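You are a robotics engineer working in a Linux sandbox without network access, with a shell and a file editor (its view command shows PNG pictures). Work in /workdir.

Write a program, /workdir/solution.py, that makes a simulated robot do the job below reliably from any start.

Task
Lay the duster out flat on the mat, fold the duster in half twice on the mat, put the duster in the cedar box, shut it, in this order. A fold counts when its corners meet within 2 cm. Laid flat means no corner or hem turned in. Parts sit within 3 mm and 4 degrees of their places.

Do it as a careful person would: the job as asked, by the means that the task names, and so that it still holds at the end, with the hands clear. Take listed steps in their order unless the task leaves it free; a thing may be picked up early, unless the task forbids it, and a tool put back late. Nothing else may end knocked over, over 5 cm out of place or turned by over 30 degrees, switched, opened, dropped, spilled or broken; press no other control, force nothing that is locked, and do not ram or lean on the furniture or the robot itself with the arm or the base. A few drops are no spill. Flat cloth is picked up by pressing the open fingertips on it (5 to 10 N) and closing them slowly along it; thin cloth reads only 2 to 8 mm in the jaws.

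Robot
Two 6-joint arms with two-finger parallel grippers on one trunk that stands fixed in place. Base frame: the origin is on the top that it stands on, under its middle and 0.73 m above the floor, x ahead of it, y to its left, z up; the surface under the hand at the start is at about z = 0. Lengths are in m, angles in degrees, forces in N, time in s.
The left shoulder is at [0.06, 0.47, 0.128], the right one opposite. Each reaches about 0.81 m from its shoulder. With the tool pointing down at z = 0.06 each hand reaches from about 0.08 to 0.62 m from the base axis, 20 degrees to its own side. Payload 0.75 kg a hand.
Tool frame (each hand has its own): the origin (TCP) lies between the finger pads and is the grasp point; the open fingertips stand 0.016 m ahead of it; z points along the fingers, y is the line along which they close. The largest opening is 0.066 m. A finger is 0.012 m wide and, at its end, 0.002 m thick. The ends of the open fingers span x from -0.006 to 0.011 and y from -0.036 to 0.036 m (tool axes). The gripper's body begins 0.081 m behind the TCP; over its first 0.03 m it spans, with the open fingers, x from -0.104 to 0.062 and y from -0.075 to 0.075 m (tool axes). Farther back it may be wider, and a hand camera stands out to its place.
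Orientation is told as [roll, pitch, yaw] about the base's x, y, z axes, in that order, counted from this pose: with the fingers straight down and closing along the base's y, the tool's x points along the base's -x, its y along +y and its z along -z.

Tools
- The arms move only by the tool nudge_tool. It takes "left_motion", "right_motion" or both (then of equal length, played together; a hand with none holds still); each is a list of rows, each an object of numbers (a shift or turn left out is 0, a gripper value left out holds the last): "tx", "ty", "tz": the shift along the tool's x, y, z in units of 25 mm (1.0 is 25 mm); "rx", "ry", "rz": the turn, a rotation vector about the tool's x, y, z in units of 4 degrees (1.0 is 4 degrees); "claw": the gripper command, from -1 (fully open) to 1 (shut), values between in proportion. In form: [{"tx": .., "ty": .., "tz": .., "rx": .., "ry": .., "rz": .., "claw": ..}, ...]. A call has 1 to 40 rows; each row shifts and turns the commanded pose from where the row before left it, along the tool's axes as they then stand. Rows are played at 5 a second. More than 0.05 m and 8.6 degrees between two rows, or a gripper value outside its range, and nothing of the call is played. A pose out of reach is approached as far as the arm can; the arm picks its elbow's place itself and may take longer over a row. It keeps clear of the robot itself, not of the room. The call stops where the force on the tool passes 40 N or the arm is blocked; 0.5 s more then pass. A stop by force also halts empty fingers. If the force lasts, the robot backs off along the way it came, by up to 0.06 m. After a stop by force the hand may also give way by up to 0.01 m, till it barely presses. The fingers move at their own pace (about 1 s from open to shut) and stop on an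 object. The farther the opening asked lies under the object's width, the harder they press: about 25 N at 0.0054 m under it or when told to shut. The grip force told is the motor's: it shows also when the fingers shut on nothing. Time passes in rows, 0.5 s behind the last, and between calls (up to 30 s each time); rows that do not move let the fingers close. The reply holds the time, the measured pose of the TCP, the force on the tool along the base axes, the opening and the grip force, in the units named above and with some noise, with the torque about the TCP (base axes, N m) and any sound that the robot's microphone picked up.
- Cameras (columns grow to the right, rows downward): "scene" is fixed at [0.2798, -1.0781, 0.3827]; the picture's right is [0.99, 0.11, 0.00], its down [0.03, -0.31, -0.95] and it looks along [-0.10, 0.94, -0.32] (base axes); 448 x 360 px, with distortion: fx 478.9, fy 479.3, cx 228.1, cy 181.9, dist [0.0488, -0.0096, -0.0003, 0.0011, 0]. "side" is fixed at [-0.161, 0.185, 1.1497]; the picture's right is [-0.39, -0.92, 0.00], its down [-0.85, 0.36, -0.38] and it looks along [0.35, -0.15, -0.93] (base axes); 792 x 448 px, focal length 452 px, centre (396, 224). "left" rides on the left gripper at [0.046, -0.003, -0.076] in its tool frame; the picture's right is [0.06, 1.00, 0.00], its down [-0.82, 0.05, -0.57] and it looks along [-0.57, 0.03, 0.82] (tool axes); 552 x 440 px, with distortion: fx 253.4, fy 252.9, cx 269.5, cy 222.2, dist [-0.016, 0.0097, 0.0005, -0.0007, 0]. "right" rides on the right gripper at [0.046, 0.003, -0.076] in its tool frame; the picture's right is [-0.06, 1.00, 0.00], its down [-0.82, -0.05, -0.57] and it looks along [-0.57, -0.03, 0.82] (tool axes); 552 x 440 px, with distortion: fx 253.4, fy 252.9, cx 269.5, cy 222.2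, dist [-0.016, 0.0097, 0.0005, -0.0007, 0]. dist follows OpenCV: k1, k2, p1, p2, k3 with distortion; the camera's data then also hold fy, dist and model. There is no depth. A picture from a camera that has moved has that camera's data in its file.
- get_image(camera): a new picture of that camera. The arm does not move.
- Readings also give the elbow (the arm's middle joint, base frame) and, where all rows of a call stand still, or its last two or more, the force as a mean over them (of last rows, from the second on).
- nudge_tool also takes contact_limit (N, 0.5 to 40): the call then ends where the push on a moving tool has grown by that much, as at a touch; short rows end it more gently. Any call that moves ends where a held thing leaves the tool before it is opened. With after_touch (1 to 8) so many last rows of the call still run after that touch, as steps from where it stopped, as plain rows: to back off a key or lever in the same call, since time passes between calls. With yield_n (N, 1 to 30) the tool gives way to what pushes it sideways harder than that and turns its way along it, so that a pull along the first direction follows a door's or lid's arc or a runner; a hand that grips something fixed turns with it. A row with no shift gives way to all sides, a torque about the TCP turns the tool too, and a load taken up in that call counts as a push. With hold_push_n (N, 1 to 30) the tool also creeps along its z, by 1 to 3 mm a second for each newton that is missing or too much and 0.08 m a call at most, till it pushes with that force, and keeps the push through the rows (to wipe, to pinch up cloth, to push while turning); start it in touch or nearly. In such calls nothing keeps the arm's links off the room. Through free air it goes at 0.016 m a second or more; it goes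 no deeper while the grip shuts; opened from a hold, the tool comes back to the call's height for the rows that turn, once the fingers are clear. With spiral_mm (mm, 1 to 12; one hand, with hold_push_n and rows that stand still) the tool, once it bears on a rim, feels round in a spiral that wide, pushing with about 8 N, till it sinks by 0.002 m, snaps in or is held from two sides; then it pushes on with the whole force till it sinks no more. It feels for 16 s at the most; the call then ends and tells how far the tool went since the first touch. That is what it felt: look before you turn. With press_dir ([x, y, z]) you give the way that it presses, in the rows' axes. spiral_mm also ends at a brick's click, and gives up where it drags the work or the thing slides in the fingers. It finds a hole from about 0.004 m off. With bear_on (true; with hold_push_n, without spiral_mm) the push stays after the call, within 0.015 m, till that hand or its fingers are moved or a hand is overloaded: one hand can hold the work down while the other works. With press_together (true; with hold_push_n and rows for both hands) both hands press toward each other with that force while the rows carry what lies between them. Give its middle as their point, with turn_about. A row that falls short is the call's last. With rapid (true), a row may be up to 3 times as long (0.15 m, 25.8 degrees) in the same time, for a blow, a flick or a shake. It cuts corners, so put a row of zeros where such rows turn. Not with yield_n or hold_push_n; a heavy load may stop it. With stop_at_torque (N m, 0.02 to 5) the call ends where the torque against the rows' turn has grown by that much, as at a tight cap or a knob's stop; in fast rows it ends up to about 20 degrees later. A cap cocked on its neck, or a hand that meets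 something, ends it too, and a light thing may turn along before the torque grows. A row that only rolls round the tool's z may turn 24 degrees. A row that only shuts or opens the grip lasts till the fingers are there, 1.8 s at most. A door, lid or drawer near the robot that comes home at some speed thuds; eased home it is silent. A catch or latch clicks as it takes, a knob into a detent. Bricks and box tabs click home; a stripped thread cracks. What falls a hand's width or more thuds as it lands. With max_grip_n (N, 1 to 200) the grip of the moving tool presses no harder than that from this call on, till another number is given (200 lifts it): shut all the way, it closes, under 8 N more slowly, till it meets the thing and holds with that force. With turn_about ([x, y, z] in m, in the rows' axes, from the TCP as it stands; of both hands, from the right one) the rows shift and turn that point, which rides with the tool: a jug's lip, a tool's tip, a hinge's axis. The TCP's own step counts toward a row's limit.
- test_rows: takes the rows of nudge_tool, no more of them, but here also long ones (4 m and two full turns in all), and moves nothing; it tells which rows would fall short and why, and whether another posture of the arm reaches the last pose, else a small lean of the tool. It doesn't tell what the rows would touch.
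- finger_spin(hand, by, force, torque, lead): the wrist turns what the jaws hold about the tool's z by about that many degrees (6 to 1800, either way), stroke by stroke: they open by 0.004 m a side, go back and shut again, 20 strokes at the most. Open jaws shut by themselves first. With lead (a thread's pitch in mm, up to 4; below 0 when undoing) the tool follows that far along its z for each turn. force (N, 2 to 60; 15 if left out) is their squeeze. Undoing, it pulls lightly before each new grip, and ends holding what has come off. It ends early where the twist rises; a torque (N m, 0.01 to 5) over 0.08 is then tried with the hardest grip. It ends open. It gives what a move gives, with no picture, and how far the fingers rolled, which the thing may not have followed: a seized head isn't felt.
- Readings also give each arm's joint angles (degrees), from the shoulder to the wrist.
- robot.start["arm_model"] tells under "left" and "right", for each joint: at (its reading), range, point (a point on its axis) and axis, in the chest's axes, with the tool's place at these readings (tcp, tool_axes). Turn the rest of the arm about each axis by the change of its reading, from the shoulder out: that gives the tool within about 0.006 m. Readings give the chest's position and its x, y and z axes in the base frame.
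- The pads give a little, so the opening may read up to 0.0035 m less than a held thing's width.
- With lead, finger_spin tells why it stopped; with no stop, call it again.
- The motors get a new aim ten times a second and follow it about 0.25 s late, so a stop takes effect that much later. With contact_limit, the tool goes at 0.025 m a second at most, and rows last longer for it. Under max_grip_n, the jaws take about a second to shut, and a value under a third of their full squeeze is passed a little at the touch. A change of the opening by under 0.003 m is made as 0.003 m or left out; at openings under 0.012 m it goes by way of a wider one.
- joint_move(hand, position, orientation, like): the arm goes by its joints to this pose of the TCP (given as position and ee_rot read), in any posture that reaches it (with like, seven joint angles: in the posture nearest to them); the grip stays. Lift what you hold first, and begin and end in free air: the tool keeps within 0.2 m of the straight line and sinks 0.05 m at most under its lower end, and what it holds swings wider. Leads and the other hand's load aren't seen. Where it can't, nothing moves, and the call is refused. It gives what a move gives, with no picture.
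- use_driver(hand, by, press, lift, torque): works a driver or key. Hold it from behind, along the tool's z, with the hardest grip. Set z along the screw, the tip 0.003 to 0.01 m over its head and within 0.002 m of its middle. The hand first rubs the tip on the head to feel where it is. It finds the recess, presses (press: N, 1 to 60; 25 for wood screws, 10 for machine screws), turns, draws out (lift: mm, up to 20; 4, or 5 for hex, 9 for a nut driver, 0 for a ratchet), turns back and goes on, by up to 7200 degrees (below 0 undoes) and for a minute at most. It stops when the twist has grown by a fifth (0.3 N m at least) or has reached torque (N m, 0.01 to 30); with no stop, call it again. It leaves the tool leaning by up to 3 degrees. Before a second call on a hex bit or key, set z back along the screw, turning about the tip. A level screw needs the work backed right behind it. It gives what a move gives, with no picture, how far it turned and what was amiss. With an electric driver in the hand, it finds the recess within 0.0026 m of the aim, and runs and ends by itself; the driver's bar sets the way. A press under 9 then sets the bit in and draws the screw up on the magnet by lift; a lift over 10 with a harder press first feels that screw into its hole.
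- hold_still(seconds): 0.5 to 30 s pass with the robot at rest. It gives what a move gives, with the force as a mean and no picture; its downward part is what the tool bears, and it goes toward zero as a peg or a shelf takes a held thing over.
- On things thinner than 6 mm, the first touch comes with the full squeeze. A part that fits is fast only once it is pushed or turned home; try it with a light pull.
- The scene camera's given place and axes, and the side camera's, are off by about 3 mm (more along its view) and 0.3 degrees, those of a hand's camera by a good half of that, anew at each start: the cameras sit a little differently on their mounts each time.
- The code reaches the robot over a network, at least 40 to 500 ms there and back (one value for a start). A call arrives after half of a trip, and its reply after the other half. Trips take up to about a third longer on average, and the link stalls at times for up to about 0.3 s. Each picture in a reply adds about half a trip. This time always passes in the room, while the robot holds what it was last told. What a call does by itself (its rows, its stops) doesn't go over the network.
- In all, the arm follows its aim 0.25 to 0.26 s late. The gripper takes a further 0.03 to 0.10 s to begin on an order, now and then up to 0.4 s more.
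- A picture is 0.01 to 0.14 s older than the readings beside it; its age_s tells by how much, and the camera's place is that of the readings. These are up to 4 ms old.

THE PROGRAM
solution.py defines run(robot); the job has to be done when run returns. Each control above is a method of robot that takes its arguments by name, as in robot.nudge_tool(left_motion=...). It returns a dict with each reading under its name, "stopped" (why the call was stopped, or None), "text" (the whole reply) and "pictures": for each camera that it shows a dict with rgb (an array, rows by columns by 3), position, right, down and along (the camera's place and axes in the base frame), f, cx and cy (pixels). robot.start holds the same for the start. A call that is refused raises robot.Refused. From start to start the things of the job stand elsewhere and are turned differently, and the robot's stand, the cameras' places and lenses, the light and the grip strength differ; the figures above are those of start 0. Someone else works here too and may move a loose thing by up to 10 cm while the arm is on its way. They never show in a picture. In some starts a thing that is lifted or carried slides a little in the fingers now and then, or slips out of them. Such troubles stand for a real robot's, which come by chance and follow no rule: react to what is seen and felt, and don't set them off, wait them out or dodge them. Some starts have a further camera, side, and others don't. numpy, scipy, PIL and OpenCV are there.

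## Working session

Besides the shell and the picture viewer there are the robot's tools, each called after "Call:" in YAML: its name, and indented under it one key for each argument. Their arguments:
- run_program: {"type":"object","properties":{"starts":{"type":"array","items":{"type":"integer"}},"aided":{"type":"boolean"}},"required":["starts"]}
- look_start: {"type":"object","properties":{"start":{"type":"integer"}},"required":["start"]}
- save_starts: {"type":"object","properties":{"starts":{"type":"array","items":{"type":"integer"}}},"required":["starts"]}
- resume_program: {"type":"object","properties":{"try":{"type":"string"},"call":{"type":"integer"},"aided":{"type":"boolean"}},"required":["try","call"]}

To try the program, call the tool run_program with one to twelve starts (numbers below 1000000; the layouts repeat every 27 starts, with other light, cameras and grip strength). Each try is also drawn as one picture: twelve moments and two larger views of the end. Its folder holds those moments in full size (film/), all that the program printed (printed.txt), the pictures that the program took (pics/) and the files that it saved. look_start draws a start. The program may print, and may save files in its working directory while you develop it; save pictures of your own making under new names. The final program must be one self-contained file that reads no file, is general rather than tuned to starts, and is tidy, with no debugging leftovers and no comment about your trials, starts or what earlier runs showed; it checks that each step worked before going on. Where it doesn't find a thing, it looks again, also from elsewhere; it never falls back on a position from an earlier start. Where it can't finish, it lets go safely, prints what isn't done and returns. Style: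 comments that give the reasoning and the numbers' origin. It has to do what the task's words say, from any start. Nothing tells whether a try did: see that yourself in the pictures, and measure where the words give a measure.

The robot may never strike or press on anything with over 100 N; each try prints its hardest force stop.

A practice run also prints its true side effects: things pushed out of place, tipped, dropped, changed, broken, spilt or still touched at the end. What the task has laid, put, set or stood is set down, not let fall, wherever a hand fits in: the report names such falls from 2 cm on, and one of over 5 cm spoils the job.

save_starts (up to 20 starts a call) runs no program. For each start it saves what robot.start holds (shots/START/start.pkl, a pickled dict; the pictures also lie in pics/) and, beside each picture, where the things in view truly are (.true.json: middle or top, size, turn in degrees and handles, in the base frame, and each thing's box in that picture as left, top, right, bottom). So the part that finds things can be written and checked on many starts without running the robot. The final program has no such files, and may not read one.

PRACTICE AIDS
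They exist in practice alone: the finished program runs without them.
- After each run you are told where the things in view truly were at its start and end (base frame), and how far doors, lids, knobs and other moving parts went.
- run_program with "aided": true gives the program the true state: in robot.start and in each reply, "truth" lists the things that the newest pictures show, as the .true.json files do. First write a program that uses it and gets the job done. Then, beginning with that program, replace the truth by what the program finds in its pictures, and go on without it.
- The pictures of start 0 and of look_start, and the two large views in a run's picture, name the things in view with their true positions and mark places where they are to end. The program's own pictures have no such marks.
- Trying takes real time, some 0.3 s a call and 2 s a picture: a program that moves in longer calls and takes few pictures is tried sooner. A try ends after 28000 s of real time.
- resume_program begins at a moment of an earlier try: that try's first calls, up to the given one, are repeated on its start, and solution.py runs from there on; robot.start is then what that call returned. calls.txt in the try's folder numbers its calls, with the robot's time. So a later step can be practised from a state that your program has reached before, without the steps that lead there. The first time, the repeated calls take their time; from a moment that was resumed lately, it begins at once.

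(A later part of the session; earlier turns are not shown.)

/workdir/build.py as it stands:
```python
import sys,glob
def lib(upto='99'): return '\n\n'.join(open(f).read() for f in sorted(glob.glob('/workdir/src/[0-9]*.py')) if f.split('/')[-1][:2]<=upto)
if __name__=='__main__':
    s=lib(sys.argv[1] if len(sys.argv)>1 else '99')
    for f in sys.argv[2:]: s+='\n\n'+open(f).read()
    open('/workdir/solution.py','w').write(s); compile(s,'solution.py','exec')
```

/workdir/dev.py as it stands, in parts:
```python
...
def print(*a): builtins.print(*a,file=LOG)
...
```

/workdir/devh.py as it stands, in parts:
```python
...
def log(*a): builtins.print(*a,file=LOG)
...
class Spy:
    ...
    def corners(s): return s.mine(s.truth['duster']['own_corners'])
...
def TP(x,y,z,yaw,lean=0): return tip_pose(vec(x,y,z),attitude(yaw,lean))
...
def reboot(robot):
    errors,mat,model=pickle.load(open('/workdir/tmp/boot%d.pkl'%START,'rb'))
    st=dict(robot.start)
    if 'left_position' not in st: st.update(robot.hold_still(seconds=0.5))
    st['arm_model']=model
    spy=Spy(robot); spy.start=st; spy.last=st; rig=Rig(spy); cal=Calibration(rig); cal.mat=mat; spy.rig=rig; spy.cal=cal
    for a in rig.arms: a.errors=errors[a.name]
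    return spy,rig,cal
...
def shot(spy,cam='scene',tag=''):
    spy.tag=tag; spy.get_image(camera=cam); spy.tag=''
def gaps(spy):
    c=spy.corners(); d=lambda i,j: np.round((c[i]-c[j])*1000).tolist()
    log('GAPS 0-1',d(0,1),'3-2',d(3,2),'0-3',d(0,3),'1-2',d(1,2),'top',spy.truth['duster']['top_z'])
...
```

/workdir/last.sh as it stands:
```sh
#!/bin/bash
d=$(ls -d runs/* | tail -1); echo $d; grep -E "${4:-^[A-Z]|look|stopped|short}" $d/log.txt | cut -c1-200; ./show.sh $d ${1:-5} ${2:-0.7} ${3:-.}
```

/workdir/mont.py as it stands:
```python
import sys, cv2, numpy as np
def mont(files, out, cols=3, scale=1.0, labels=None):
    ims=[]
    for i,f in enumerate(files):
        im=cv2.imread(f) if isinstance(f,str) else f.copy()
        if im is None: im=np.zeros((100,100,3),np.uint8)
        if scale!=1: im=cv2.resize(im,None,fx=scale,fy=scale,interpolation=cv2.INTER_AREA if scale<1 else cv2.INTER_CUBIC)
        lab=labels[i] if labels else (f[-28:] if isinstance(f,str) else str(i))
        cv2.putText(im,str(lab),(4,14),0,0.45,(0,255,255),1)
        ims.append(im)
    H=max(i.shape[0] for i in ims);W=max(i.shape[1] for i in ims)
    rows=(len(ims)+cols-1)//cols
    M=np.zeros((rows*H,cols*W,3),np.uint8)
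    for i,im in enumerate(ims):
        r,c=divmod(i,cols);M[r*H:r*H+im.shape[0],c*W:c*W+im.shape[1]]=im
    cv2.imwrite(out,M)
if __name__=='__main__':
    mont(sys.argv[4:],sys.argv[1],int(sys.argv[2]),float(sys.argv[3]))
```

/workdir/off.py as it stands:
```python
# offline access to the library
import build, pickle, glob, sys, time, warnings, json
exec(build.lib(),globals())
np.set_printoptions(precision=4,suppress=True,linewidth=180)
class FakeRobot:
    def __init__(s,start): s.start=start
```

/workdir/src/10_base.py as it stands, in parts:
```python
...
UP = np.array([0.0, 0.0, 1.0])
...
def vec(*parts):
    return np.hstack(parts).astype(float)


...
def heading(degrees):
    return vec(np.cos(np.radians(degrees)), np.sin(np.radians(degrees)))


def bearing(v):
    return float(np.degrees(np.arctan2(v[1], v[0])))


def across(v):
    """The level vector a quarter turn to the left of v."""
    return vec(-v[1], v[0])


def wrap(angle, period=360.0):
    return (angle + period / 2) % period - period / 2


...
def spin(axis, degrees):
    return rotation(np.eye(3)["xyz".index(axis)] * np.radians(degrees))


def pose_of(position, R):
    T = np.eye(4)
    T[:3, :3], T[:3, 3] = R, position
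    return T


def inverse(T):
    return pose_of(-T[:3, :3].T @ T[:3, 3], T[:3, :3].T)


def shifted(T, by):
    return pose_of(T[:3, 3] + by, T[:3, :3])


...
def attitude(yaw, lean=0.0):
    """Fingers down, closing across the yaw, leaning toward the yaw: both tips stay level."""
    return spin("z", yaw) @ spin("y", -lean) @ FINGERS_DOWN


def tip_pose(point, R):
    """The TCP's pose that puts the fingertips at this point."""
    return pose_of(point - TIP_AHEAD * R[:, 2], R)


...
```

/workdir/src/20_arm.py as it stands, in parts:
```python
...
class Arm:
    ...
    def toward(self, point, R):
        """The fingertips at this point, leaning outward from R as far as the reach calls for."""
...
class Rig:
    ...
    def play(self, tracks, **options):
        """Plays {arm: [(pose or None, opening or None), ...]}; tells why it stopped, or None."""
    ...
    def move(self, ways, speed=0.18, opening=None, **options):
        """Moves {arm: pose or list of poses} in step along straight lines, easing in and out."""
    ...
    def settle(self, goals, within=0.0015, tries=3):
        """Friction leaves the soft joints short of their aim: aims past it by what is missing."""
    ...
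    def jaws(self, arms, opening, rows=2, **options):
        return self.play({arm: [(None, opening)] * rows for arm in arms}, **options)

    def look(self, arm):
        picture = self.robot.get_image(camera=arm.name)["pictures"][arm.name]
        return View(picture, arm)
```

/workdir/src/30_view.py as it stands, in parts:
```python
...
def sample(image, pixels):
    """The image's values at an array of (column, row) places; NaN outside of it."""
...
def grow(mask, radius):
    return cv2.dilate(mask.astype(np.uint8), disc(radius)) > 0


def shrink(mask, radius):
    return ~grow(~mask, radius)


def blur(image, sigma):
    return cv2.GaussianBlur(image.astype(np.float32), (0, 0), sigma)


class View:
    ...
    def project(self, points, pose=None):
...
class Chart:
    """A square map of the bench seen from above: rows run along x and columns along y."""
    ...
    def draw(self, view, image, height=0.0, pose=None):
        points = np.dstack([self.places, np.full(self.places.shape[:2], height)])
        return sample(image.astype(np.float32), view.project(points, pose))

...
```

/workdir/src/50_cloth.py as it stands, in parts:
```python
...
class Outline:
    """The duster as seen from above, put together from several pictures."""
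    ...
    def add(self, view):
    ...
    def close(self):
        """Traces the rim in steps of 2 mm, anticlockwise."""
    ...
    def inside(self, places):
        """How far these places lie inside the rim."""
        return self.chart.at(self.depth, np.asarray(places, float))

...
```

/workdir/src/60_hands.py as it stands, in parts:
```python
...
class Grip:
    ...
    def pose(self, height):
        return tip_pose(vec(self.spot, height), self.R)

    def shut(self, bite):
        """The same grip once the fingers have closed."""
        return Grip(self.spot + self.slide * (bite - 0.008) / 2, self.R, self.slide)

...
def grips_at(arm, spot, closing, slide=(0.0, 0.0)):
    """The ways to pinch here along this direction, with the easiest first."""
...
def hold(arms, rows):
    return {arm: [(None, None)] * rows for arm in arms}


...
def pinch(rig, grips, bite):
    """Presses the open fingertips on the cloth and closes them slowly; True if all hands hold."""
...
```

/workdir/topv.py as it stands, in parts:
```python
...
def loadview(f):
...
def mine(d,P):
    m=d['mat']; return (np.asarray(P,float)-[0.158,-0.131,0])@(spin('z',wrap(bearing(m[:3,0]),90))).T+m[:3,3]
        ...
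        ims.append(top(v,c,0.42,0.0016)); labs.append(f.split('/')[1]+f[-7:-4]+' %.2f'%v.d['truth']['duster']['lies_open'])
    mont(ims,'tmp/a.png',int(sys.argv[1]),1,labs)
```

```bash
cd /workdir; cat > src/55_box.py <<'E'
# ---------------------------------------------------------------- seeing the box and its lid

# Measured on the parts.  Heights count from the bench; box and lid stand on a board 11 mm thick.
BOX_OUTER, BOX_INNER = 0.194, 0.180
BOX_FLOOR, BOX_RIM = 0.017, 0.059
LID_ON_BOARD, LID_ON_BOX = 0.022, 0.065     # the height of the lid's upper face
KNOB_HEIGHT, KNOB_HEAD, KNOB_WIDTH = 0.021, 0.011, 0.026


def log_colours(view):
    """Log of red, green and blue; NaN where the black fingers are in the way."""
    brightest = view.rgb.max(2)
    black = grow(shrink(brightest < 0.3 * np.percentile(brightest, 80), 4), 7)
    return np.where(black[..., None], np.nan, np.log(view.rgb + 6)).astype(np.float32)


def colours_at(view, colours, places, height):
    return sample(colours, view.project(np.dstack([places, np.full(places.shape[:2], height)])))


def contrast(inner, outer):
    """How unlike two log colours are; hue counts more than brightness, which shadows change."""
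    step = inner - outer
    return np.sqrt(step.mean(-1) ** 2 + 9 * (step[..., 0] - step[..., 1]) ** 2)


def edge_offsets(view, places, normals, height, reach, strength_of=contrast):
    """How far along each normal the strongest edge lies (NaN if none does), and which are in view."""
    offsets = np.arange(-reach, reach + 1e-6, 0.00025)
    colours = log_colours(view)
    strength = strength_of(*(colours_at(view, colours, places[:, None] + normals[:, None] * (offsets[:, None] + by),
                                        height) for by in (-0.001, 0.001)))
    in_view = np.isfinite(strength).all(1)
    strength = np.nan_to_num(strength)
    peak, most = strength.argmax(1), strength.max(1)
    weights = np.clip(strength - 0.7 * most[:, None], 1e-9, None)
    weights *= np.abs(np.arange(len(offsets)) - peak[:, None]) < 6
    seen = in_view & (most > 0.1) & (peak > 0) & (peak < len(offsets) - 1)
    return np.where(seen, weights @ offsets / weights.sum(1), np.nan), in_view


def robust_fit(A, offsets):
    """Solves A x = offsets in spite of stray edges; tells which rows agree within 1 mm."""
    seen = np.isfinite(offsets)
    if seen.sum() < 12:
        return np.zeros(A.shape[1]), seen & False
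    x = least_squares(lambda x: A[seen] @ x - 1000 * offsets[seen], np.zeros(A.shape[1]),
                      loss="cauchy", f_scale=0.5).x / 1000
    return x, np.abs(A @ x - offsets) < 0.001


def square_marks(size, yaw):
    """Points along a square's sides, and their outward normals."""
    normals = np.repeat([heading(yaw + 90 * side) for side in range(4)], 25, axis=0)
    along = np.tile(np.linspace(-0.45, 0.45, 25), 4) * size
    return normals * size / 2 + normals[:, ::-1] * [-1, 1] * along[:, None], normals, along


def search_square(view, height, sizes, knob):
    """The middle and yaw of the wooden square that fits best, by sliding it over top views."""
    colours, cell, best = log_colours(view), 0.002, (0.0, None, None)
    run = round(min(sizes) / cell)
    for yaw in range(0, 90, 3):
        grid = Chart((0, 0), 0.6, cell).places @ spin("z", yaw)[:2, :2].T + view.pose[:2, 3]
        top, sides = colours_at(view, colours, grid, height), []
        for axis in (0, 1):
            edges = np.nan_to_num(contrast(np.roll(top, 1, axis), np.roll(top, -1, axis)))
            lines = cv2.blur(np.minimum(edges, 0.3), (run, 1) if axis == 0 else (1, run))
            sides += [np.roll(lines, round(sign * size / 2 / cell), axis) for size in sizes for sign in (1, -1)]
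        wood = np.nan_to_num(top[..., 0] - top[..., 1]) > 0.2
        score = np.sqrt(np.maximum(sides, 0)).mean(0) * (cv2.blur(wood.astype(np.float32), (run, run)) > 0.4)
        if knob and wood.any():
            red = colours_at(view, colours, grid, height + KNOB_HEIGHT)[..., 0]
            red = np.nan_to_num(red, nan=np.median(top[..., 0][wood]))
            score *= cv2.blur(red, (31, 31)) - cv2.blur(red, (9, 9)) > 0.1
        if score.max() > best[0]:
            best = (score.max(), grid[np.unravel_index(score.argmax(), score.shape)], yaw)
    return best[1:]


def box_in(view):
    """The open box's middle and yaw, from the inner edge of its rim; None if it does not show."""
    middle, yaw = search_square(view, BOX_RIM, (BOX_OUTER, BOX_INNER), knob=False)
    if middle is None:
        return None
    for reach in (0.009, 0.004, 0.003):
        places, normals, along = square_marks(BOX_INNER, yaw)
        # The rim's top is lighter than the wall inside.
        offsets, in_view = edge_offsets(view, middle + places, normals, BOX_RIM, reach,
                                        lambda wall, rim: (rim - wall).mean(-1))
        change, agree = robust_fit(np.c_[normals, -along], offsets)
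        middle, yaw = middle + change[:2], yaw + np.degrees(change[2])
    sound = agree.reshape(4, -1).sum(1).min() >= 5 and agree.sum() > 0.7 * in_view.sum()
    return (middle, wrap(yaw, 90)) if sound else None


def knob_in(view, middle, height):
    """The middle of the dark knob on a lid at this height; None if it is not near 'middle'."""
    top = height + KNOB_HEIGHT
    normals = np.array([heading(angle) for angle in range(0, 360, 6)])
    for reach in (0.009, 0.005, 0.003):
        # On the camera's side the head's flank shows too.
        flank = np.maximum(0, normals @ (view.pose[:2, 3] - middle)) * KNOB_HEAD / (view.pose[2, 3] - top + KNOB_HEAD)
        places = middle + normals * (KNOB_WIDTH / 2 + flank[:, None])
        offsets, _ = edge_offsets(view, places, normals, top, reach, lambda knob, lid: (lid - knob)[..., 0])
        change, agree = robust_fit(normals, offsets)
        middle = middle + change
    DBG.append((agree.sum(), np.nanmedian(offsets - normals @ change) * 1000))
    return middle if agree.mean() > 0.6 else None


def lid_in(view, height):
    """The lid's middle, from its knob, and its yaw, from its edges; None if it does not show."""
    middle, yaw = search_square(view, height, (BOX_OUTER,), knob=True)
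    middle = None if middle is None else knob_in(view, middle, height)
    if middle is None:
        return None
    for reach in (0.007, 0.004):
        places, normals, along = square_marks(BOX_OUTER, yaw)
        # Each side may be off by itself: the board's edge, or the lid's flank, shows right beside it.
        offsets, _ = edge_offsets(view, middle + places, normals, height, reach)
        change, agree = robust_fit(np.c_[np.repeat(np.eye(4), 25, axis=0), -along], offsets)
        yaw += np.degrees(change[4])
    DBG.append((agree.sum(), change[:4] * 1000))
    return (middle, wrap(yaw, 90)) if agree.sum() >= 35 else None
DBG=[]
E
cat > t1.py <<'E'
from topv import *
for s in range(8):
    vs=[loadview('runs/035_start%d/look%03d.pkl'%(s,n)) for n in range(1,7)]; my=bearing(vs[0].d['mat'][:3,0]); o='%d'%s
    for n in (0,1,2,3):
        v=vs[n]; q=box_in(v); tr=mine(v.d,[0.288,0.204,0])[:2]
        o+=' | box%d '%n+(str((np.round((q[0]-tr)*1000,1).tolist(),round(float(wrap(q[1]-my,90)),2))) if q else 'None')
    print(o)
    for n in (1,2,3,4):
        DBG.clear(); v=vs[n]; q=lid_in(v,LID_ON_BOARD); T=v.d['truth']['cedar lid']; tr=mine(v.d,T['centre'])[:2]
        print('    lid',n,(np.round((q[0]-tr)*1000,1),round(float(wrap(q[1]-T['yaw']-my,90)),2)) if q else None,[(int(a),np.round(b,1).tolist()) for a,b in DBG])
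E
python3 -W ignore t1.py
```

```text
0 | box0 ([-0.5, -0.9], 0.03) | box1 ([-0.3, 0.5], 0.07) | box2 ([-0.2, -0.2], -0.08) | box3 None
    lid 1 None [(28, 0.0)]
    lid 2 None [(0, nan)]
    lid 3 (array([0.4, 0.4]), -0.07) [(60, 0.3), (85, [0.1, -0.3, -0.1, 0.1])]
    lid 4 (array([0.5, 0.1]), -0.07) [(50, -0.2), (42, [0.0, 0.0, -0.8, -0.8])]
1 | box0 ([-0.4, -0.7], 0.04) | box1 ([-0.3, 1.0], 0.12) | box2 ([-0.3, -0.1], -0.27) | box3 None
    lid 1 None [(11, 0.1)]
    lid 2 None [(0, -0.3)]
    lid 3 (array([-0.4,  0.6]), -0.02) [(42, 0.3), (78, [0.6, -0.1, 1.9, -0.1])]
    lid 4 None [(31, -0.7)]
2 | box0 ([-0.1, 0.2], 0.03) | box1 ([-0.5, 0.4], 0.02) | box2 ([-0.3, -0.6], -0.2) | box3 None
    lid 1 None [(12, 0.6)]
    lid 2 None [(0, nan)]
    lid 3 (array([ 0.1, -0.9]), -0.04) [(42, 0.4), (79, [-0.5, -0.2, 3.2, 0.5])]
    lid 4 None [(0, 0.3)]
3 | box0 ([-0.0, -1.1], 0.08) | box1 ([-0.8, 0.5], 0.08) | box2 ([0.1, -0.5], -0.03) | box3 None
    lid 1 None [(31, 0.0)]
    lid 2 None [(10, 0.2)]
    lid 3 (array([-0.3, -0. ]), 0.53) [(55, 0.1), (74, [-0.3, -0.6, -0.1, -0.1])]
    lid 4 (array([ 0.5, -0.2]), 0.6) [(59, -0.2), (47, [0.0, -1.1, -1.0, -0.1])]
4 | box0 None | box1 None | box2 None | box3 None
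    lid 1 None [(12, 0.8)]
    lid 2 None [(0, nan)]
    lid 3 (array([-1. , -1.9]), -0.13) [(41, 0.4), (78, [1.2, 0.4, 2.9, 1.0])]
    lid 4 None [(10, -0.9)]
5 | box0 ([-0.3, -0.5], -0.01) | box1 ([-0.5, 0.9], 0.19) | box2 ([-0.8, -0.3], -0.24) | box3 None
    lid 1 None [(12, 0.6)]
    lid 2 None [(0, 0.8)]
    lid 3 (array([-1. , -0.8]), 0.01) [(41, 0.4), (80, [0.8, 0.1, 1.8, 0.1])]
    lid 4 None [(24, -0.4)]
6 | box0 ([0.1, -0.7], 0.0) | box1 ([-0.2, 0.0], 0.02) | box2 ([0.2, -0.6], -0.18) | box3 None
    lid 1 None [(10, 0.1)]
    lid 2 None [(0, nan)]
    lid 3 (array([ 1.3, -0.2]), 0.02) [(45, 0.5), (81, [-0.6, -0.3, 2.8, 0.3])]
    lid 4 (array([0.9, 4.4]), 0.23) [(39, -0.2), (65, [0.1, -0.3, -0.1, 1.2])]
7 | box0 ([0.1, -0.0], 0.02) | box1 ([-0.5, 0.7], 0.07) | box2 ([-0.4, -0.3], -0.28) | box3 None
    lid 1 None [(12, 0.5)]
    lid 2 None [(0, -0.6)]
    lid 3 (array([-1. , -1.1]), -0.01) [(41, 0.3), (81, [0.9, 0.2, 1.8, 0.2])]
    lid 4 None [(36, -0.2)]
```

```bash
cd /workdir; cat > t1.py <<'E'
from topv import *
ims=[];labs=[]
for s in (0,1,4,6):
    for n in (3,4):
        v=loadview('runs/035_start%d/look%03d.pkl'%(s,n+1)); T=v.d['truth']['cedar lid']; tr=mine(v.d,T['centre'])[:2]
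        ch=Chart(tr,0.06,0.0003); im=np.nan_to_num(ch.draw(v,v.raw,0.043)).astype(np.uint8)[...,::-1].copy()
        nan=~np.isfinite(ch.draw(v,log_colours(v),0.043)[...,0]); im[nan]=im[nan]//2+[60,0,0]
        cv2.circle(im,(100,100),int(0.013/0.0003),(0,255,0),1); ims.append(im); labs.append('%d %d'%(s,n))
mont(ims,'tmp/a.png',8,1,labs)
v=loadview('runs/035_start4/look003.pkl'); print(search_square(v,BOX_RIM,(BOX_OUTER,BOX_INNER),False),mine(v.d,[0.288,0.204,0]))
mid=mine(v.d,[0.288,0.204,0])[:2]; p,n,a=square_marks(BOX_INNER,0); print(np.round(1000*edge_offsets(v,mid+p,n,BOX_RIM,0.004,lambda w,r:(r-w).mean(-1))[0],1).reshape(4,-1))
E
python3 -W ignore t1.py
```

```text
(array([0.295 , 0.2024]), 0) [0.296  0.2037 0.    ]
[[ nan  nan  nan  nan  nan  nan  nan  nan  nan  nan  nan  nan -1.5 -1.5 -1.3 -1.5 -1.4 -1.3 -1.1 -1.2 -1.2 -1.  -0.9 -0.9 -0.8]
 [-1.1 -1.1 -0.9 -0.9 -0.8 -0.8 -0.7 -0.7 -0.8 -0.7 -0.5 -0.6 -0.4 -0.4 -0.3 -0.3 -0.2 -0.1 -0.1 -0.1  0.   0.   0.1  0.3  0.3]
 [-0.4 -0.4 -0.3 -0.2 -0.2 -0.1 -0.1 -0.1 -0.   0.1  0.   0.2  0.2  nan  nan  nan  nan  nan  nan  nan  nan  nan  nan  nan  nan]
 [-1.6 -1.3 -1.4 -1.4 -1.5 -1.3 -1.4 -1.3 -1.4 -1.3 -1.2 -1.3 -1.2 -1.  -1.  -1.  -1.  -0.9 -0.9 -0.9 -0.7 -0.8 -0.8 -0.8 -0.8]]
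```

View /workdir/tmp/a.png

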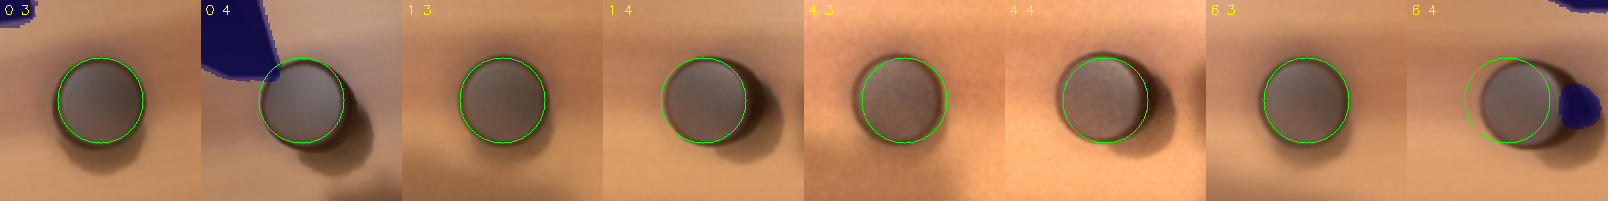

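```bash
cd /workdir; python3 - <<'P'
s=open('src/55_box.py').read()
s=s.replace('''def edge_offsets(view, places, normals, height, reach, strength_of=contrast):
    """How far along each normal the strongest edge lies (NaN if none does), and which are in view."""
    offsets = np.arange(-reach, reach + 1e-6, 0.00025)
    colours = log_colours(view)
    strength = strength_of(*(colours_at(view, colours, places[:, None] + normals[:, None] * (offsets[:, None] + by),
                                        height) for by in (-0.001, 0.001)))
''','''def edge_offsets(view, places, normals, height, reach, strength_of=contrast, probes=(-0.001, 0.001)):
    """How far along each normal the strongest edge lies (NaN if none does), and which are in view."""
    offsets = np.arange(-reach, reach + 1e-6, 0.00025)
    colours = log_colours(view)
    strength = strength_of(*(colours_at(view, colours, places[:, None] + normals[:, None] * (offsets[:, None] + by),
                                        height) for by in probes))
''')
s=s.replace("(most > 0.1) &","(most > 0.06) &")
s=s.replace("robust_fit(np.c_[normals, -along], offsets)\n        middle, yaw","robust_fit(np.c_[normals, -along, np.ones(len(along))], offsets)\n        middle, yaw")
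s=s.replace("agree.sum() > 0.7 * in_view.sum()","agree.sum() > 0.7 * in_view.sum() and abs(change[3]) < 0.0025")
a=s.index("    top = height + KNOB_HEIGHT"); b=s.index("def lid_in")
s=s[:a]+'''    normals = np.array([heading(angle) for angle in range(0, 360, 6)])
    for reach in (0.009, 0.004, 0.002):
        # The head's rounded edge shows as a dark line, which its shadow does not displace.
        offsets, _ = edge_offsets(view, middle + normals * KNOB_WIDTH / 2, normals, height + KNOB_HEIGHT, reach,
                                  lambda top, edge, lid: (np.minimum(top, lid) - edge).mean(-1), (-0.002, 0, 0.002))
        change, agree = robust_fit(normals, offsets)
        middle = middle + change
    DBG.append((agree.sum(), np.nanmedian(offsets - normals @ change) * 1000))
    return middle if agree.mean() > 0.45 else None


'''+s[b:]
s=s.replace("KNOB_HEIGHT, KNOB_HEAD, KNOB_WIDTH = 0.021, 0.011, 0.026","KNOB_HEIGHT, KNOB_WIDTH = 0.021, 0.025")
open('src/55_box.py','w').write(s)
P
cat > t1.py <<'E'
from topv import *
for s in range(8):
    vs=[loadview('runs/035_start%d/look%03d.pkl'%(s,n)) for n in range(1,7)]; my=bearing(vs[0].d['mat'][:3,0]); o='%d'%s
    for n in (0,1,2):
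        v=vs[n]; q=box_in(v); tr=mine(v.d,[0.288,0.204,0])[:2]
        o+=' | box%d '%n+(str((np.round((q[0]-tr)*1000,1).tolist(),round(float(wrap(q[1]-my,90)),2))) if q else 'None')
    print(o)
    for n in (1,3,4):
        DBG.clear(); v=vs[n]; q=lid_in(v,LID_ON_BOARD); T=v.d['truth']['cedar lid']; tr=mine(v.d,T['centre'])[:2]
        print('    lid',n,(np.round((q[0]-tr)*1000,1),round(float(wrap(q[1]-T['yaw']-my,90)),2)) if q else None,[(int(a),np.round(b,1).tolist()) for a,b in DBG])
E
python3 -W ignore t1.py
```

```text
0 | box0 ([-0.5, -0.9], 0.04) | box1 ([-0.4, 0.5], 0.0) | box2 ([-0.1, -0.2], -0.0)
    lid 1 None [(20, 0.1)]
    lid 3 (array([ 1.1, -0.4]), -0.07) [(60, 0.4), (84, [-0.4, 0.7, 0.4, -0.8])]
    lid 4 (array([1.9, 1.8]), -0.05) [(55, 0.4), (42, [-1.6, 0.0, 0.8, 0.6])]
1 | box0 ([-0.4, -0.6], 0.08) | box1 ([-0.5, 0.9], -0.02) | box2 ([-0.1, -0.1], -0.08)
    lid 1 None [(0, nan)]
    lid 3 (array([0.2, 0.3]), -0.02) [(60, 0.2), (78, [-0.0, 0.2, 2.5, -0.3])]
    lid 4 None [(0, 0.8)]
2 | box0 ([-0.1, 0.4], 0.07) | box1 ([-0.6, 0.5], 0.04) | box2 ([-0.2, -0.6], -0.06)
    lid 1 None [(0, nan)]
    lid 3 (array([-0.6, -1.5]), -0.04) [(60, 0.3), (79, [0.1, 0.4, 2.6, -0.1])]
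    lid 4 None [(0, -1.1)]
3 | box0 ([-0.0, -1.1], 0.08) | box1 ([-0.9, 0.5], 0.06) | box2 ([0.2, -0.5], 0.05)
    lid 1 None [(22, 0.1)]
    lid 3 (array([ 0.1, -1. ]), 0.52) [(60, 0.4), (74, [0.7, -0.0, -1.1, -0.6])]
    lid 4 (array([1. , 0.9]), 0.59) [(60, 0.2), (47, [0.0, -0.8, 0.1, -0.5])]
4 | box0 ([-1.0, 1.2], 0.1) | box1 ([-0.5, 1.7], 0.09) | box2 ([-0.8, 0.3], -0.07)
    lid 1 None [(0, nan)]
    lid 3 (array([-0.4, -2.2]), -0.14) [(60, 0.2), (75, [0.6, 0.7, 3.2, 0.7])]
    lid 4 None [(0, 0.5)]
5 | box0 ([-0.3, -0.1], 0.08) | box1 ([-0.7, 0.8], 0.08) | box2 ([-0.5, -0.2], -0.01)
    lid 1 None [(0, nan)]
    lid 3 (array([-0.3, -1. ]), 0.01) [(60, 0.2), (80, [-0.0, 0.3, 2.6, -0.1])]
    lid 4 None [(0, 1.4)]
6 | box0 ([0.1, -0.6], 0.04) | box1 ([-0.4, -0.0], -0.06) | box2 ([0.4, -0.6], -0.0)
    lid 1 None [(0, nan)]
    lid 3 (array([ 0.7, -0.9]), 0.02) [(60, 0.1), (80, [0.1, 0.4, 2.2, -0.3])]
    lid 4 (array([1. , 5.5]), 0.26) [(42, 0.2), (60, [0.1, -1.4, -0.0, 2.4])]
7 | box0 ([0.1, 0.3], 0.1) | box1 ([-0.9, 0.6], -0.07) | box2 ([-0.1, -0.3], -0.03)
    lid 1 None [(0, nan)]
    lid 3 (array([-0.2, -1.3]), -0.01) [(60, 0.2), (81, [0.1, 0.4, 2.6, 0.1])]
    lid 4 (array([-0.5,  1.9]), 0.06) [(36, 0.4), (60, [0.3, -2.7, 1.0, 3.0])]
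```

```bash
cd /workdir; sed -i 's/KNOB_HEIGHT, KNOB_WIDTH = 0.021, 0.025/KNOB_HEIGHT, KNOB_WIDTH = 0.018, 0.0255/; /DBG/d' src/55_box.py
cat > exp.py <<'E'
def overhead(arm,view,place,height,yaw=-90):
    T=TP(0,0,height,yaw,-25); cam=(T@inverse(view.tool)@view.pose)[:2,3]
    return shifted(T,vec(place-cam,0))
def main(robot):
    spy,rig,cal=reboot(robot); L,R=rig.left,rig.right
    rig.move({R:R.toward(vec(0.3,-0.35,0.2),attitude(45,0)),L:TP(0.29,0.19,0.2,-90,-25)},speed=0.24,opening=0.066)
    v=rig.look(L); box,byaw=box_in(v); log('BOX',box,byaw); shot(spy); gaps(spy)
    c=spy.corners(); hem=c[:,:2].mean(0); spine=vec(hem[0]+0.128,hem[1]-0.064); log('SPINE',spine)
    bite=0.05; g=next(grips_at(L,spine-vec(0.008+bite/2,0),vec(1,0))); log('GRIP',g.R[2,2])
    log('PINCH',pinch(rig,{L:g},bite),L.width); shot(spy)
    u=heading(byaw); Rb=attitude(byaw-90,0)
    rig.move({L:[L.toward(vec(g.spot-u*0.02,0.06),g.R),L.toward(vec(g.spot-u*0.06,0.13),g.R),L.toward(vec(g.spot-u*0.06+[0,0.08],0.19),g.R)]},speed=0.1); shot(spy)
    rig.move({L:[tip_pose(vec(box-u*0.055,0.19),Rb)]},speed=0.14); rig.play(hold([L],2)); shot(spy)
    rig.move({L:[tip_pose(vec(box+u*a,BOX_FLOOR+z),Rb) for a,z in((-0.055,0.11),(-0.035,0.085),(0.0,0.05),(0.036,0.014))]},speed=0.1); shot(spy); log('W',L.width); gaps(spy)
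    rig.jaws([L],bite,5); shot(spy); rig.move({L:tip_pose(vec(box+u*0.036,0.1),Rb)})
    rig.move({L:overhead(L,v,box,0.17)}); v=rig.look(L); gaps(spy); log('BOX',box_in(v))
    rig.move({L:overhead(L,v,vec(0.06,0.2),0.2)},speed=0.24); v=rig.look(L); lid,lyaw=lid_in(v,LID_ON_BOARD); log('LID',lid,lyaw)
    rig.move({L:overhead(L,v,lid,0.14)},speed=0.24); v=rig.look(L); lid,lyaw=lid_in(v,LID_ON_BOARD); log('LID',lid,lyaw)
    Rl=attitude(lyaw-90,0); T=tip_pose(vec(lid,LID_ON_BOARD+0.035),Rl)
    rig.move({L:[shifted(T,UP*0.03),T]},opening=0.05); rig.settle({L:T},within=0.0007); v=rig.look(L); log('KNOB',knob_in(v,lid,LID_ON_BOARD))
    T=tip_pose(vec(lid,LID_ON_BOARD+0.004),Rl); rig.move({L:T},speed=0.06); rig.settle({L:T},within=0.0007); log('AT',L.tip-vec(lid,LID_ON_BOARD),L.force)
    rig.jaws([L],0.0,6); log('SHUT',L.tip-vec(lid,LID_ON_BOARD),L.width,L.force)
    held=inverse(L.pose)@pose_of(vec(lid,LID_ON_BOARD),spin('z',lyaw))
    at=lambda p,z,yaw: pose_of(vec(p,z),spin('z',yaw))@inverse(held)
    rig.move({L:[at(lid,0.10,lyaw),at(box,0.10,byaw),at(box,LID_ON_BOX+0.012,byaw)]},speed=0.12); rig.settle({L:at(box,LID_ON_BOX+0.012,byaw)},within=0.0005); rig.look(L); log('HOVER',(L.pose@held)[:3,3]-vec(box,LID_ON_BOX),L.force,spy.truth['cedar lid'])
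    for k in range(4):
        rig.move({L:shifted(L.aim,-UP*(0.008 if k==0 else 0.003))},speed=0.04); rig.play(hold([L],3)); log('DOWN',(L.pose@held)[:3,3]-vec(box,LID_ON_BOX),L.force)
    rig.jaws([L],0.045,4); rig.move({L:shifted(L.aim,UP*0.05)}); rig.move({L:overhead(L,v,box,0.19)}); v=rig.look(L); log('END',lid_in(v,LID_ON_BOX),box,spy.truth['cedar lid']); gaps(spy)
E
python3 build.py 70 devh.py exp.py; cat show.sh
```

```text
#!/bin/bash
# show.sh RUNDIR [cols] [scale] [filter]
d=$1; python3 mont.py tmp/a.png ${2:-4} ${3:-0.85} $(ls $d/pics/*.png | grep -v '/000_' | grep -E "${4:-.}")
```

Call:
resume_program:
  try: "runs/028_start0"
  call: 134
  aided: true

```text
start 0: the program ran to its end; ended at 355 s after 53 calls; force stops 0; side effects: none; picture: runs/036_start0/film.png
truly, at the start (base frame, m): duster middle [0.336, -0.489, 0.015], its own corners [[0.339, -0.611, 0.025], [0.289, -0.561, 0.018], [0.284, -0.347, 0.003], [0.419, -0.525, 0.023]], 36% lying open; mat top [0.158, -0.131, 0.0], turned 90.0 degrees; duster box top [0.288, 0.204, 0.017], turned -180.0 degrees; cedar lid middle [0.04, 0.225, 0.027], turned -79.0 degrees; cedar box middle [0.288, 0.204, 0.035], turned -90.0 degrees; cedar box job board middle [0.183, 0.204, 0.006], turned -90.0 degrees
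truly, at the end (base frame, m): duster middle [0.212, 0.11, 0.038], its own corners [[0.272, 0.14, 0.018], [0.297, 0.084, 0.001], [0.154, 0.154, 0.019], [0.201, 0.197, 0.059]], 27% lying open; mat top [0.158, -0.131, 0.0], turned 90.0 degrees; duster box top [0.29, 0.199, 0.017], turned -180.0 degrees; cedar lid middle [0.291, 0.2, 0.071], turned -90.0 degrees; cedar box middle [0.29, 0.199, 0.035], turned -90.0 degrees; cedar box job board middle [0.183, 0.204, 0.006], turned -90.0 degrees
```

```bash
cd /workdir; ./last.sh 4 0.72 . '^[A-Z]|stopped|short|sound|File|Error'
```

```text
runs/036_start0
BOX [0.2843 0.2059] 0.11589169200942706
GAPS 0-1 [10.0, 13.0, -1.0] 3-2 [-4.0, 2.0, 1.0] 0-3 [14.0, -2.0, -1.0] 1-2 [0.0, -13.0, 1.0] top 0.025
SPINE [ 0.3194 -0.1229]
GRIP -0.9396926207859084
PINCH True 0.0029
W 0.0023
GAPS 0-1 [-109.0, 151.0, 18.0] 3-2 [67.0, 111.0, 33.0] 0-3 [-30.0, -15.0, -34.0] 1-2 [146.0, -55.0, -19.0] top 0.069
GAPS 0-1 [-110.0, 152.0, 17.0] 3-2 [46.0, 99.0, 28.0] 0-3 [-20.0, -8.0, -22.0] 1-2 [136.0, -61.0, -11.0] top 0.07
BOX (array([0.2843, 0.2057]), np.float64(0.17805765413983465))
LID [0.0365 0.2266] 11.019190572938697
LID [0.0365 0.2265] 11.095108919085135
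KNOB None
AT [-0.0007  0.0015  0.0031] [0.2 2.7 1.4]
SHUT [-0.0005  0.0016  0.003 ] 0.027 [-0.1  -0.18  1.84]
HOVER [-0.0011  0.0004  0.0113] [-4.6  6.5 -2.5] {'name': 'cedar lid', 'centre': [0.287, 0.205, 0.076], 'size': [0.194, 0.194, 0.032], 'yaw': -90.0, 'tilt': 1, 'foot_top_z': [0.059, 0.093]}
DOWN [ 0.0021 -0.0036  0.0088] [-1.47  1.82  7.14]
DOWN [ 0.0016 -0.0046  0.0072] [-0.58  0.15 10.28]
DOWN [ 0.0026 -0.005   0.0058] [-1.07  1.91 13.38]
DOWN [ 0.0034 -0.0053  0.0043] [-1.85  2.61 15.72]
END (array([0.2879, 0.2017]), np.float64(0.15256759551752452)) [0.2843 0.2059] {'name': 'cedar lid', 'centre': [0.291, 0.2, 0.071], 'size': [0.194, 0.194, 0.032], 'yaw': -90.0, 'tilt': 1, 'foot_top_z'
GAPS 0-1 [-25.0, 56.0, 17.0] 3-2 [47.0, 43.0, 40.0] 0-3 [71.0, -57.0, -41.0] 1-2 [143.0, -70.0, -18.0] top 0.085
```

View /workdir/tmp/a.png

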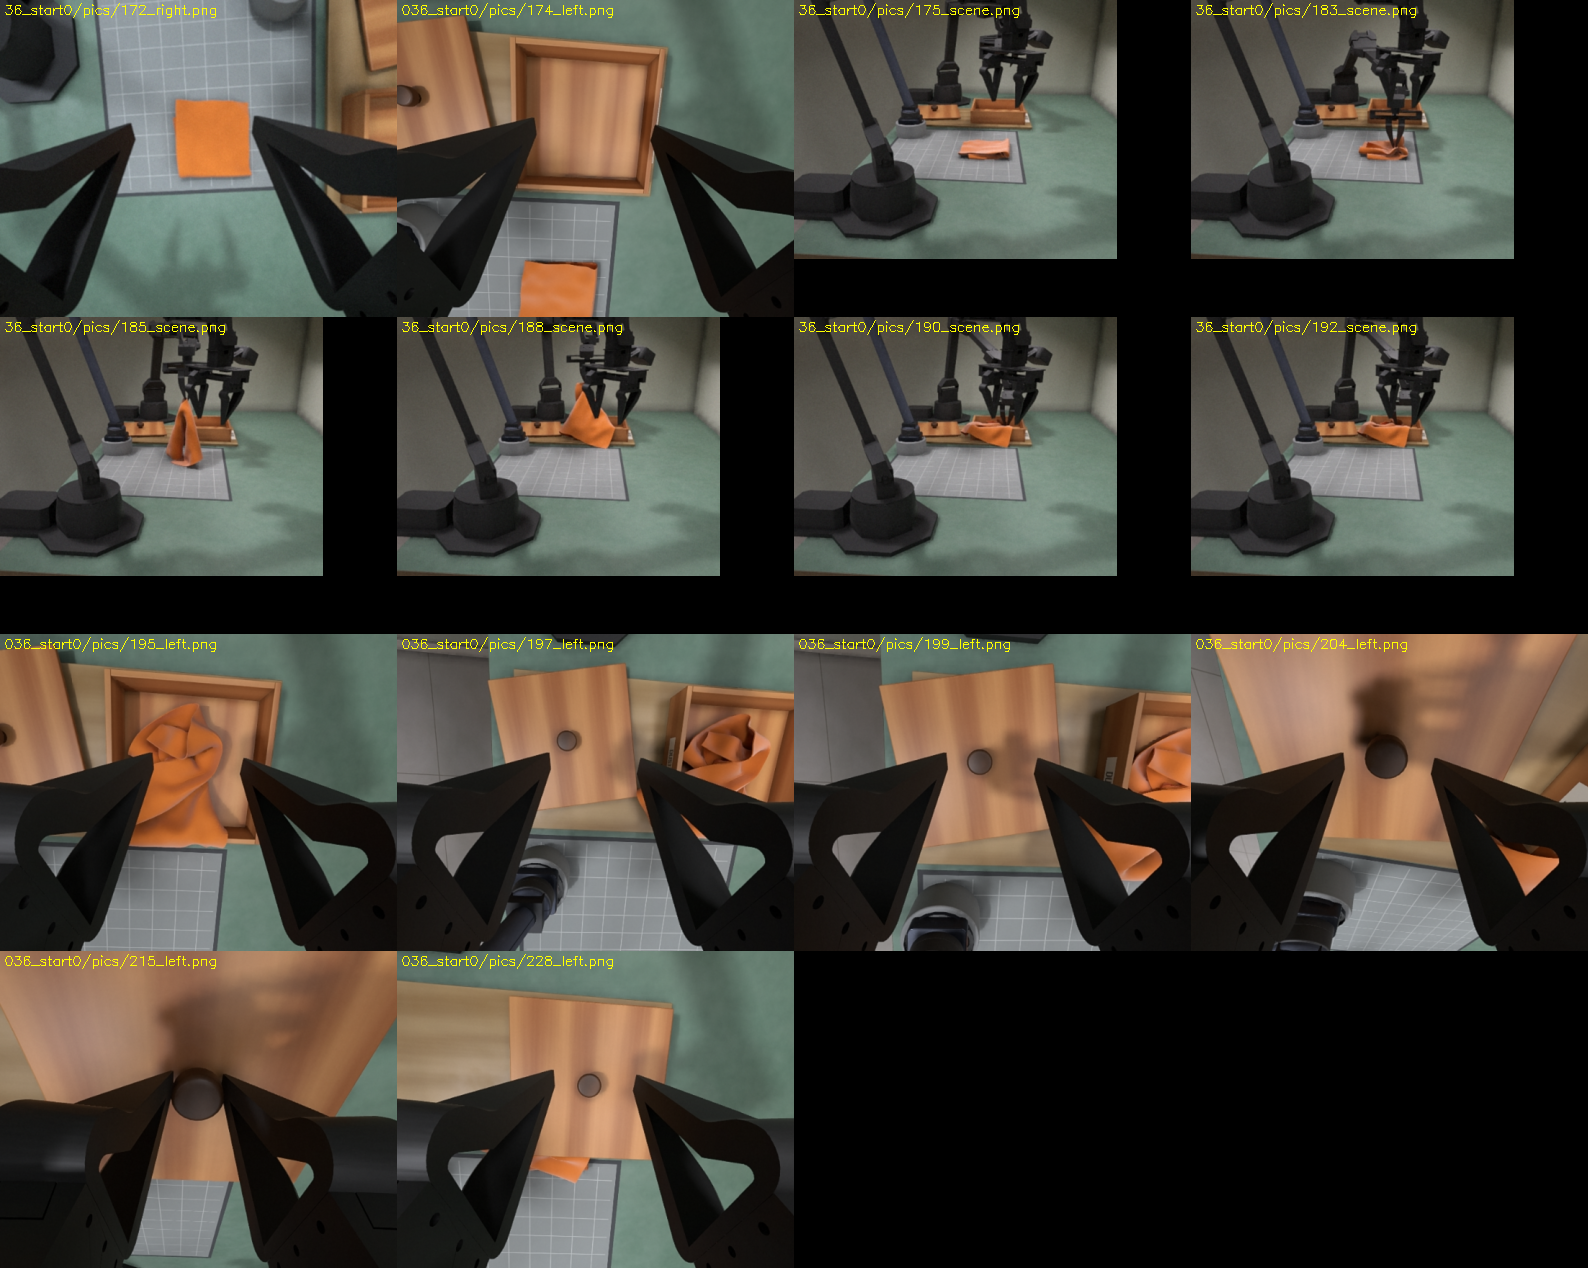

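```bash
cd /workdir; cat > exp.py <<'E'
def overhead(arm,view,place,height,yaw=-90):
    T=TP(0,0,height,yaw,-25); cam=(T@inverse(view.tool)@view.pose)[:2,3]
    return shifted(T,vec(place-cam,0))
def main(robot):
    spy,rig,cal=reboot(robot); L,R=rig.left,rig.right
    v=rig.look(R); o=Outline(vec(0.25,-0.12),lambda p:p[...,1]>0.085); o.add(v); o.close(); log('EXT',o.rim.min(0),o.rim.max(0))
    rig.move({R:R.toward(vec(0.42,-0.42,0.2),attitude(45,0)),L:TP(0.29,0.0,0.15,-90,15)},speed=0.24,opening=0.066)
    box,byaw=vec(0.2843,0.2059),0.1
    spine=vec(o.rim[:,0].max(),o.middle[1]); log('SPINE',spine)
    bite=0.056; g=next(grips_at(L,spine+vec(0.004-bite/2,0),vec(1,0),vec(-1,0))); g.R=spin('y',-3)@g.R if False else g.R
    # roll so that the outer finger is lower
    g.R=spin('y',3)@g.R; log('finger z of +x side',(g.R[:,1]*np.sign(g.R[0,1]))[2])
    log('PINCH',pinch(rig,{L:g},bite),L.width); shot(spy); rig.look(L); g=g.shut(bite)
    u=heading(byaw); Rb=attitude(byaw-90,0)
    rig.move({L:[L.toward(vec(g.spot-u*0.02,0.06),g.R),L.toward(vec(g.spot-u*0.06,0.13),g.R),L.toward(vec(g.spot-u*0.06+[0,0.08],0.19),g.R)]},speed=0.1); shot(spy); gaps(spy)
    rig.move({L:[tip_pose(vec(box-u*0.055,0.19),Rb)]},speed=0.14); rig.play(hold([L],2)); shot(spy); gaps(spy)
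    rig.move({L:[tip_pose(vec(box+u*a,BOX_FLOOR+z),Rb) for a,z in((-0.055,0.12),(-0.035,0.095),(0.005,0.055),(0.045,0.014))]},speed=0.1); shot(spy); log('W',L.width); gaps(spy)
    rig.jaws([L],0.04,4); rig.move({L:tip_pose(vec(box+u*0.045,0.1),Rb)})
    rig.move({L:TP(0.29,0.19,0.17,-90,-25)},opening=0.066); v=rig.look(L); gaps(spy); log('BOX',box_in(v))
E
python3 build.py 70 devh.py exp.py
```

```text
(no output)
```

Call:
resume_program:
  try: "runs/028_start0"
  call: 134
  aided: true

```text
start 0: the program ran to its end; ended at 304 s after 22 calls; force stops 0; side effects: none; picture: runs/037_start0/film.png
truly, at the start (base frame, m): duster middle [0.336, -0.489, 0.015], its own corners [[0.339, -0.611, 0.025], [0.289, -0.561, 0.018], [0.284, -0.347, 0.003], [0.419, -0.525, 0.023]], 36% lying open; mat top [0.158, -0.131, 0.0], turned 90.0 degrees; duster box top [0.288, 0.204, 0.017], turned -180.0 degrees; cedar lid middle [0.04, 0.225, 0.027], turned -79.0 degrees; cedar box middle [0.288, 0.204, 0.035], turned -90.0 degrees; cedar box job board middle [0.183, 0.204, 0.006], turned -90.0 degrees
truly, at the end (base frame, m): duster middle [0.312, 0.212, 0.027], its own corners [[0.277, 0.291, 0.018], [0.263, 0.268, 0.018], [0.263, 0.287, 0.019], [0.24, 0.267, 0.018]], 25% lying open; mat top [0.158, -0.131, 0.0], turned 90.0 degrees; duster box top [0.288, 0.204, 0.017], turned -180.0 degrees; cedar lid middle [0.04, 0.225, 0.027], turned -79.0 degrees; cedar box middle [0.288, 0.204, 0.035], turned -90.0 degrees; cedar box job board middle [0.183, 0.204, 0.006], turned -90.0 degrees
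```

```bash
cd /workdir; ./last.sh 4 0.72 . '^[A-Z]|finger|stopped|short|sound|File|Error'
```

```text
runs/037_start0
EXT [ 0.1726 -0.194 ] [ 0.322  -0.0521]
SPINE [ 0.322  -0.1235]
finger z of +x side -0.052335956242943835
PINCH True 0.0073
GAPS 0-1 [6.0, 24.0, -4.0] 3-2 [-18.0, -17.0, -4.0] 0-3 [20.0, 26.0, -2.0] 1-2 [-4.0, -15.0, -2.0] top 0.207
GAPS 0-1 [4.0, 22.0, 4.0] 3-2 [-16.0, -19.0, -11.0] 0-3 [17.0, 26.0, 8.0] 1-2 [-3.0, -15.0, -7.0] top 0.228
W 0.0034
GAPS 0-1 [14.0, 23.0, 0.0] 3-2 [-26.0, -23.0, -1.0] 0-3 [40.0, 27.0, 0.0] 1-2 [0.0, -19.0, -1.0] top 0.074
GAPS 0-1 [14.0, 23.0, 0.0] 3-2 [-23.0, -20.0, -1.0] 0-3 [37.0, 24.0, 0.0] 1-2 [0.0, -19.0, -1.0] top 0.054
BOX (array([0.2843, 0.2061]), np.float64(0.13043727679396966))
```

View /workdir/tmp/a.png

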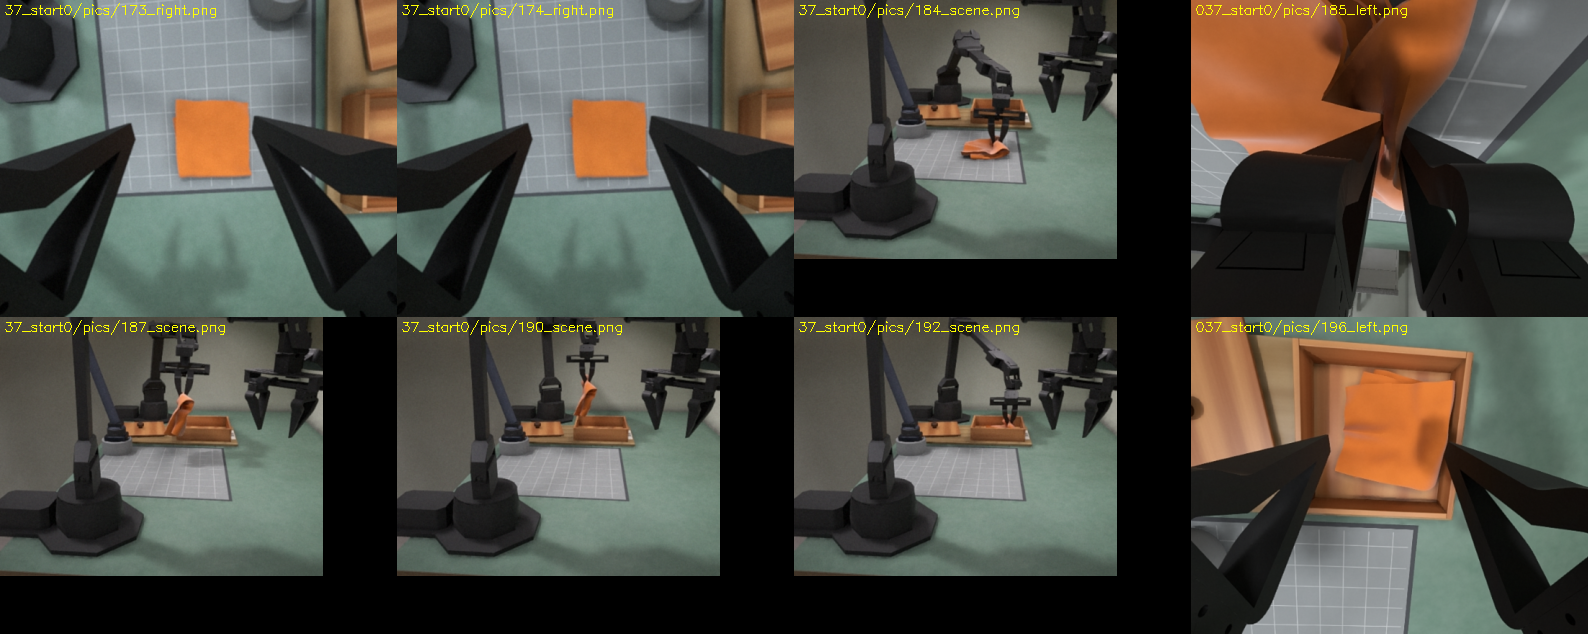

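```bash
cd /workdir; cat > exp.py <<'E'
def main(robot):
    spy,rig,cal=reboot(robot); L,R=rig.left,rig.right
    rig.move({R:R.toward(vec(0.42,-0.42,0.2),attitude(45,0)),L:TP(0.22,0.0,0.15,-60,0)},speed=0.24,opening=0.066)
    box,byaw=vec(0.2843,0.2059),0.1; mid=vec(0.252,-0.123); d=heading(135)
    bite=0.052; g=next(grips_at(L,mid+d*0.045,across(d)))
    log('PINCH',pinch(rig,{L:g},bite),L.width); shot(spy); rig.look(L); gaps(spy)
    rig.move({L:[L.toward(vec(g.spot-d*0.01,0.06),g.R),L.toward(vec(g.spot-d*0.06,0.15),g.R),L.toward(vec(g.spot+[0.07,0.0],0.235),g.R)]},speed=0.1); shot(spy); gaps(spy); log('W',L.width)
    rig.move({L:[tip_pose(vec(box-d*0.08,0.235),g.R)]},speed=0.14); rig.play(hold([L],2)); shot(spy); gaps(spy)
    rig.move({L:[tip_pose(vec(box+d*a,BOX_FLOOR+z),g.R) for a,z in((-0.08,0.155),(-0.06,0.125),(-0.005,0.065),(0.045,0.012))]},speed=0.1); shot(spy); log('W',L.width); gaps(spy)
    rig.jaws([L],0.04,4); rig.move({L:tip_pose(vec(box+d*0.045,0.1),g.R)})
    rig.move({L:TP(0.29,0.19,0.17,-90,-25)},opening=0.066); v=rig.look(L); gaps(spy); log('BOX',box_in(v))
E
python3 build.py 70 devh.py exp.py
```

```text
(no output)
```

Call:
resume_program:
  try: "runs/028_start0"
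  call: 134
  aided: true

```text
start 0: the program ran to its end; ended at 307 s after 22 calls; force stops 0; side effects: none; picture: runs/038_start0/film.png
truly, at the start (base frame, m): duster middle [0.336, -0.489, 0.015], its own corners [[0.339, -0.611, 0.025], [0.289, -0.561, 0.018], [0.284, -0.347, 0.003], [0.419, -0.525, 0.023]], 36% lying open; mat top [0.158, -0.131, 0.0], turned 90.0 degrees; duster box top [0.288, 0.204, 0.017], turned -180.0 degrees; cedar lid middle [0.04, 0.225, 0.027], turned -79.0 degrees; cedar box middle [0.288, 0.204, 0.035], turned -90.0 degrees; cedar box job board middle [0.183, 0.204, 0.006], turned -90.0 degrees
truly, at the end (base frame, m): duster middle [0.332, 0.169, 0.041], its own corners [[0.378, 0.081, 0.04], [0.382, 0.066, 0.044], [0.215, 0.241, 0.018], [0.244, 0.275, 0.018]], 29% lying open; mat top [0.158, -0.131, 0.0], turned 90.0 degrees; duster box top [0.288, 0.204, 0.017], turned -180.0 degrees; cedar lid middle [0.04, 0.225, 0.027], turned -79.0 degrees; cedar box middle [0.288, 0.204, 0.035], turned -90.0 degrees; cedar box job board middle [0.183, 0.204, 0.006], turned -90.0 degrees
```

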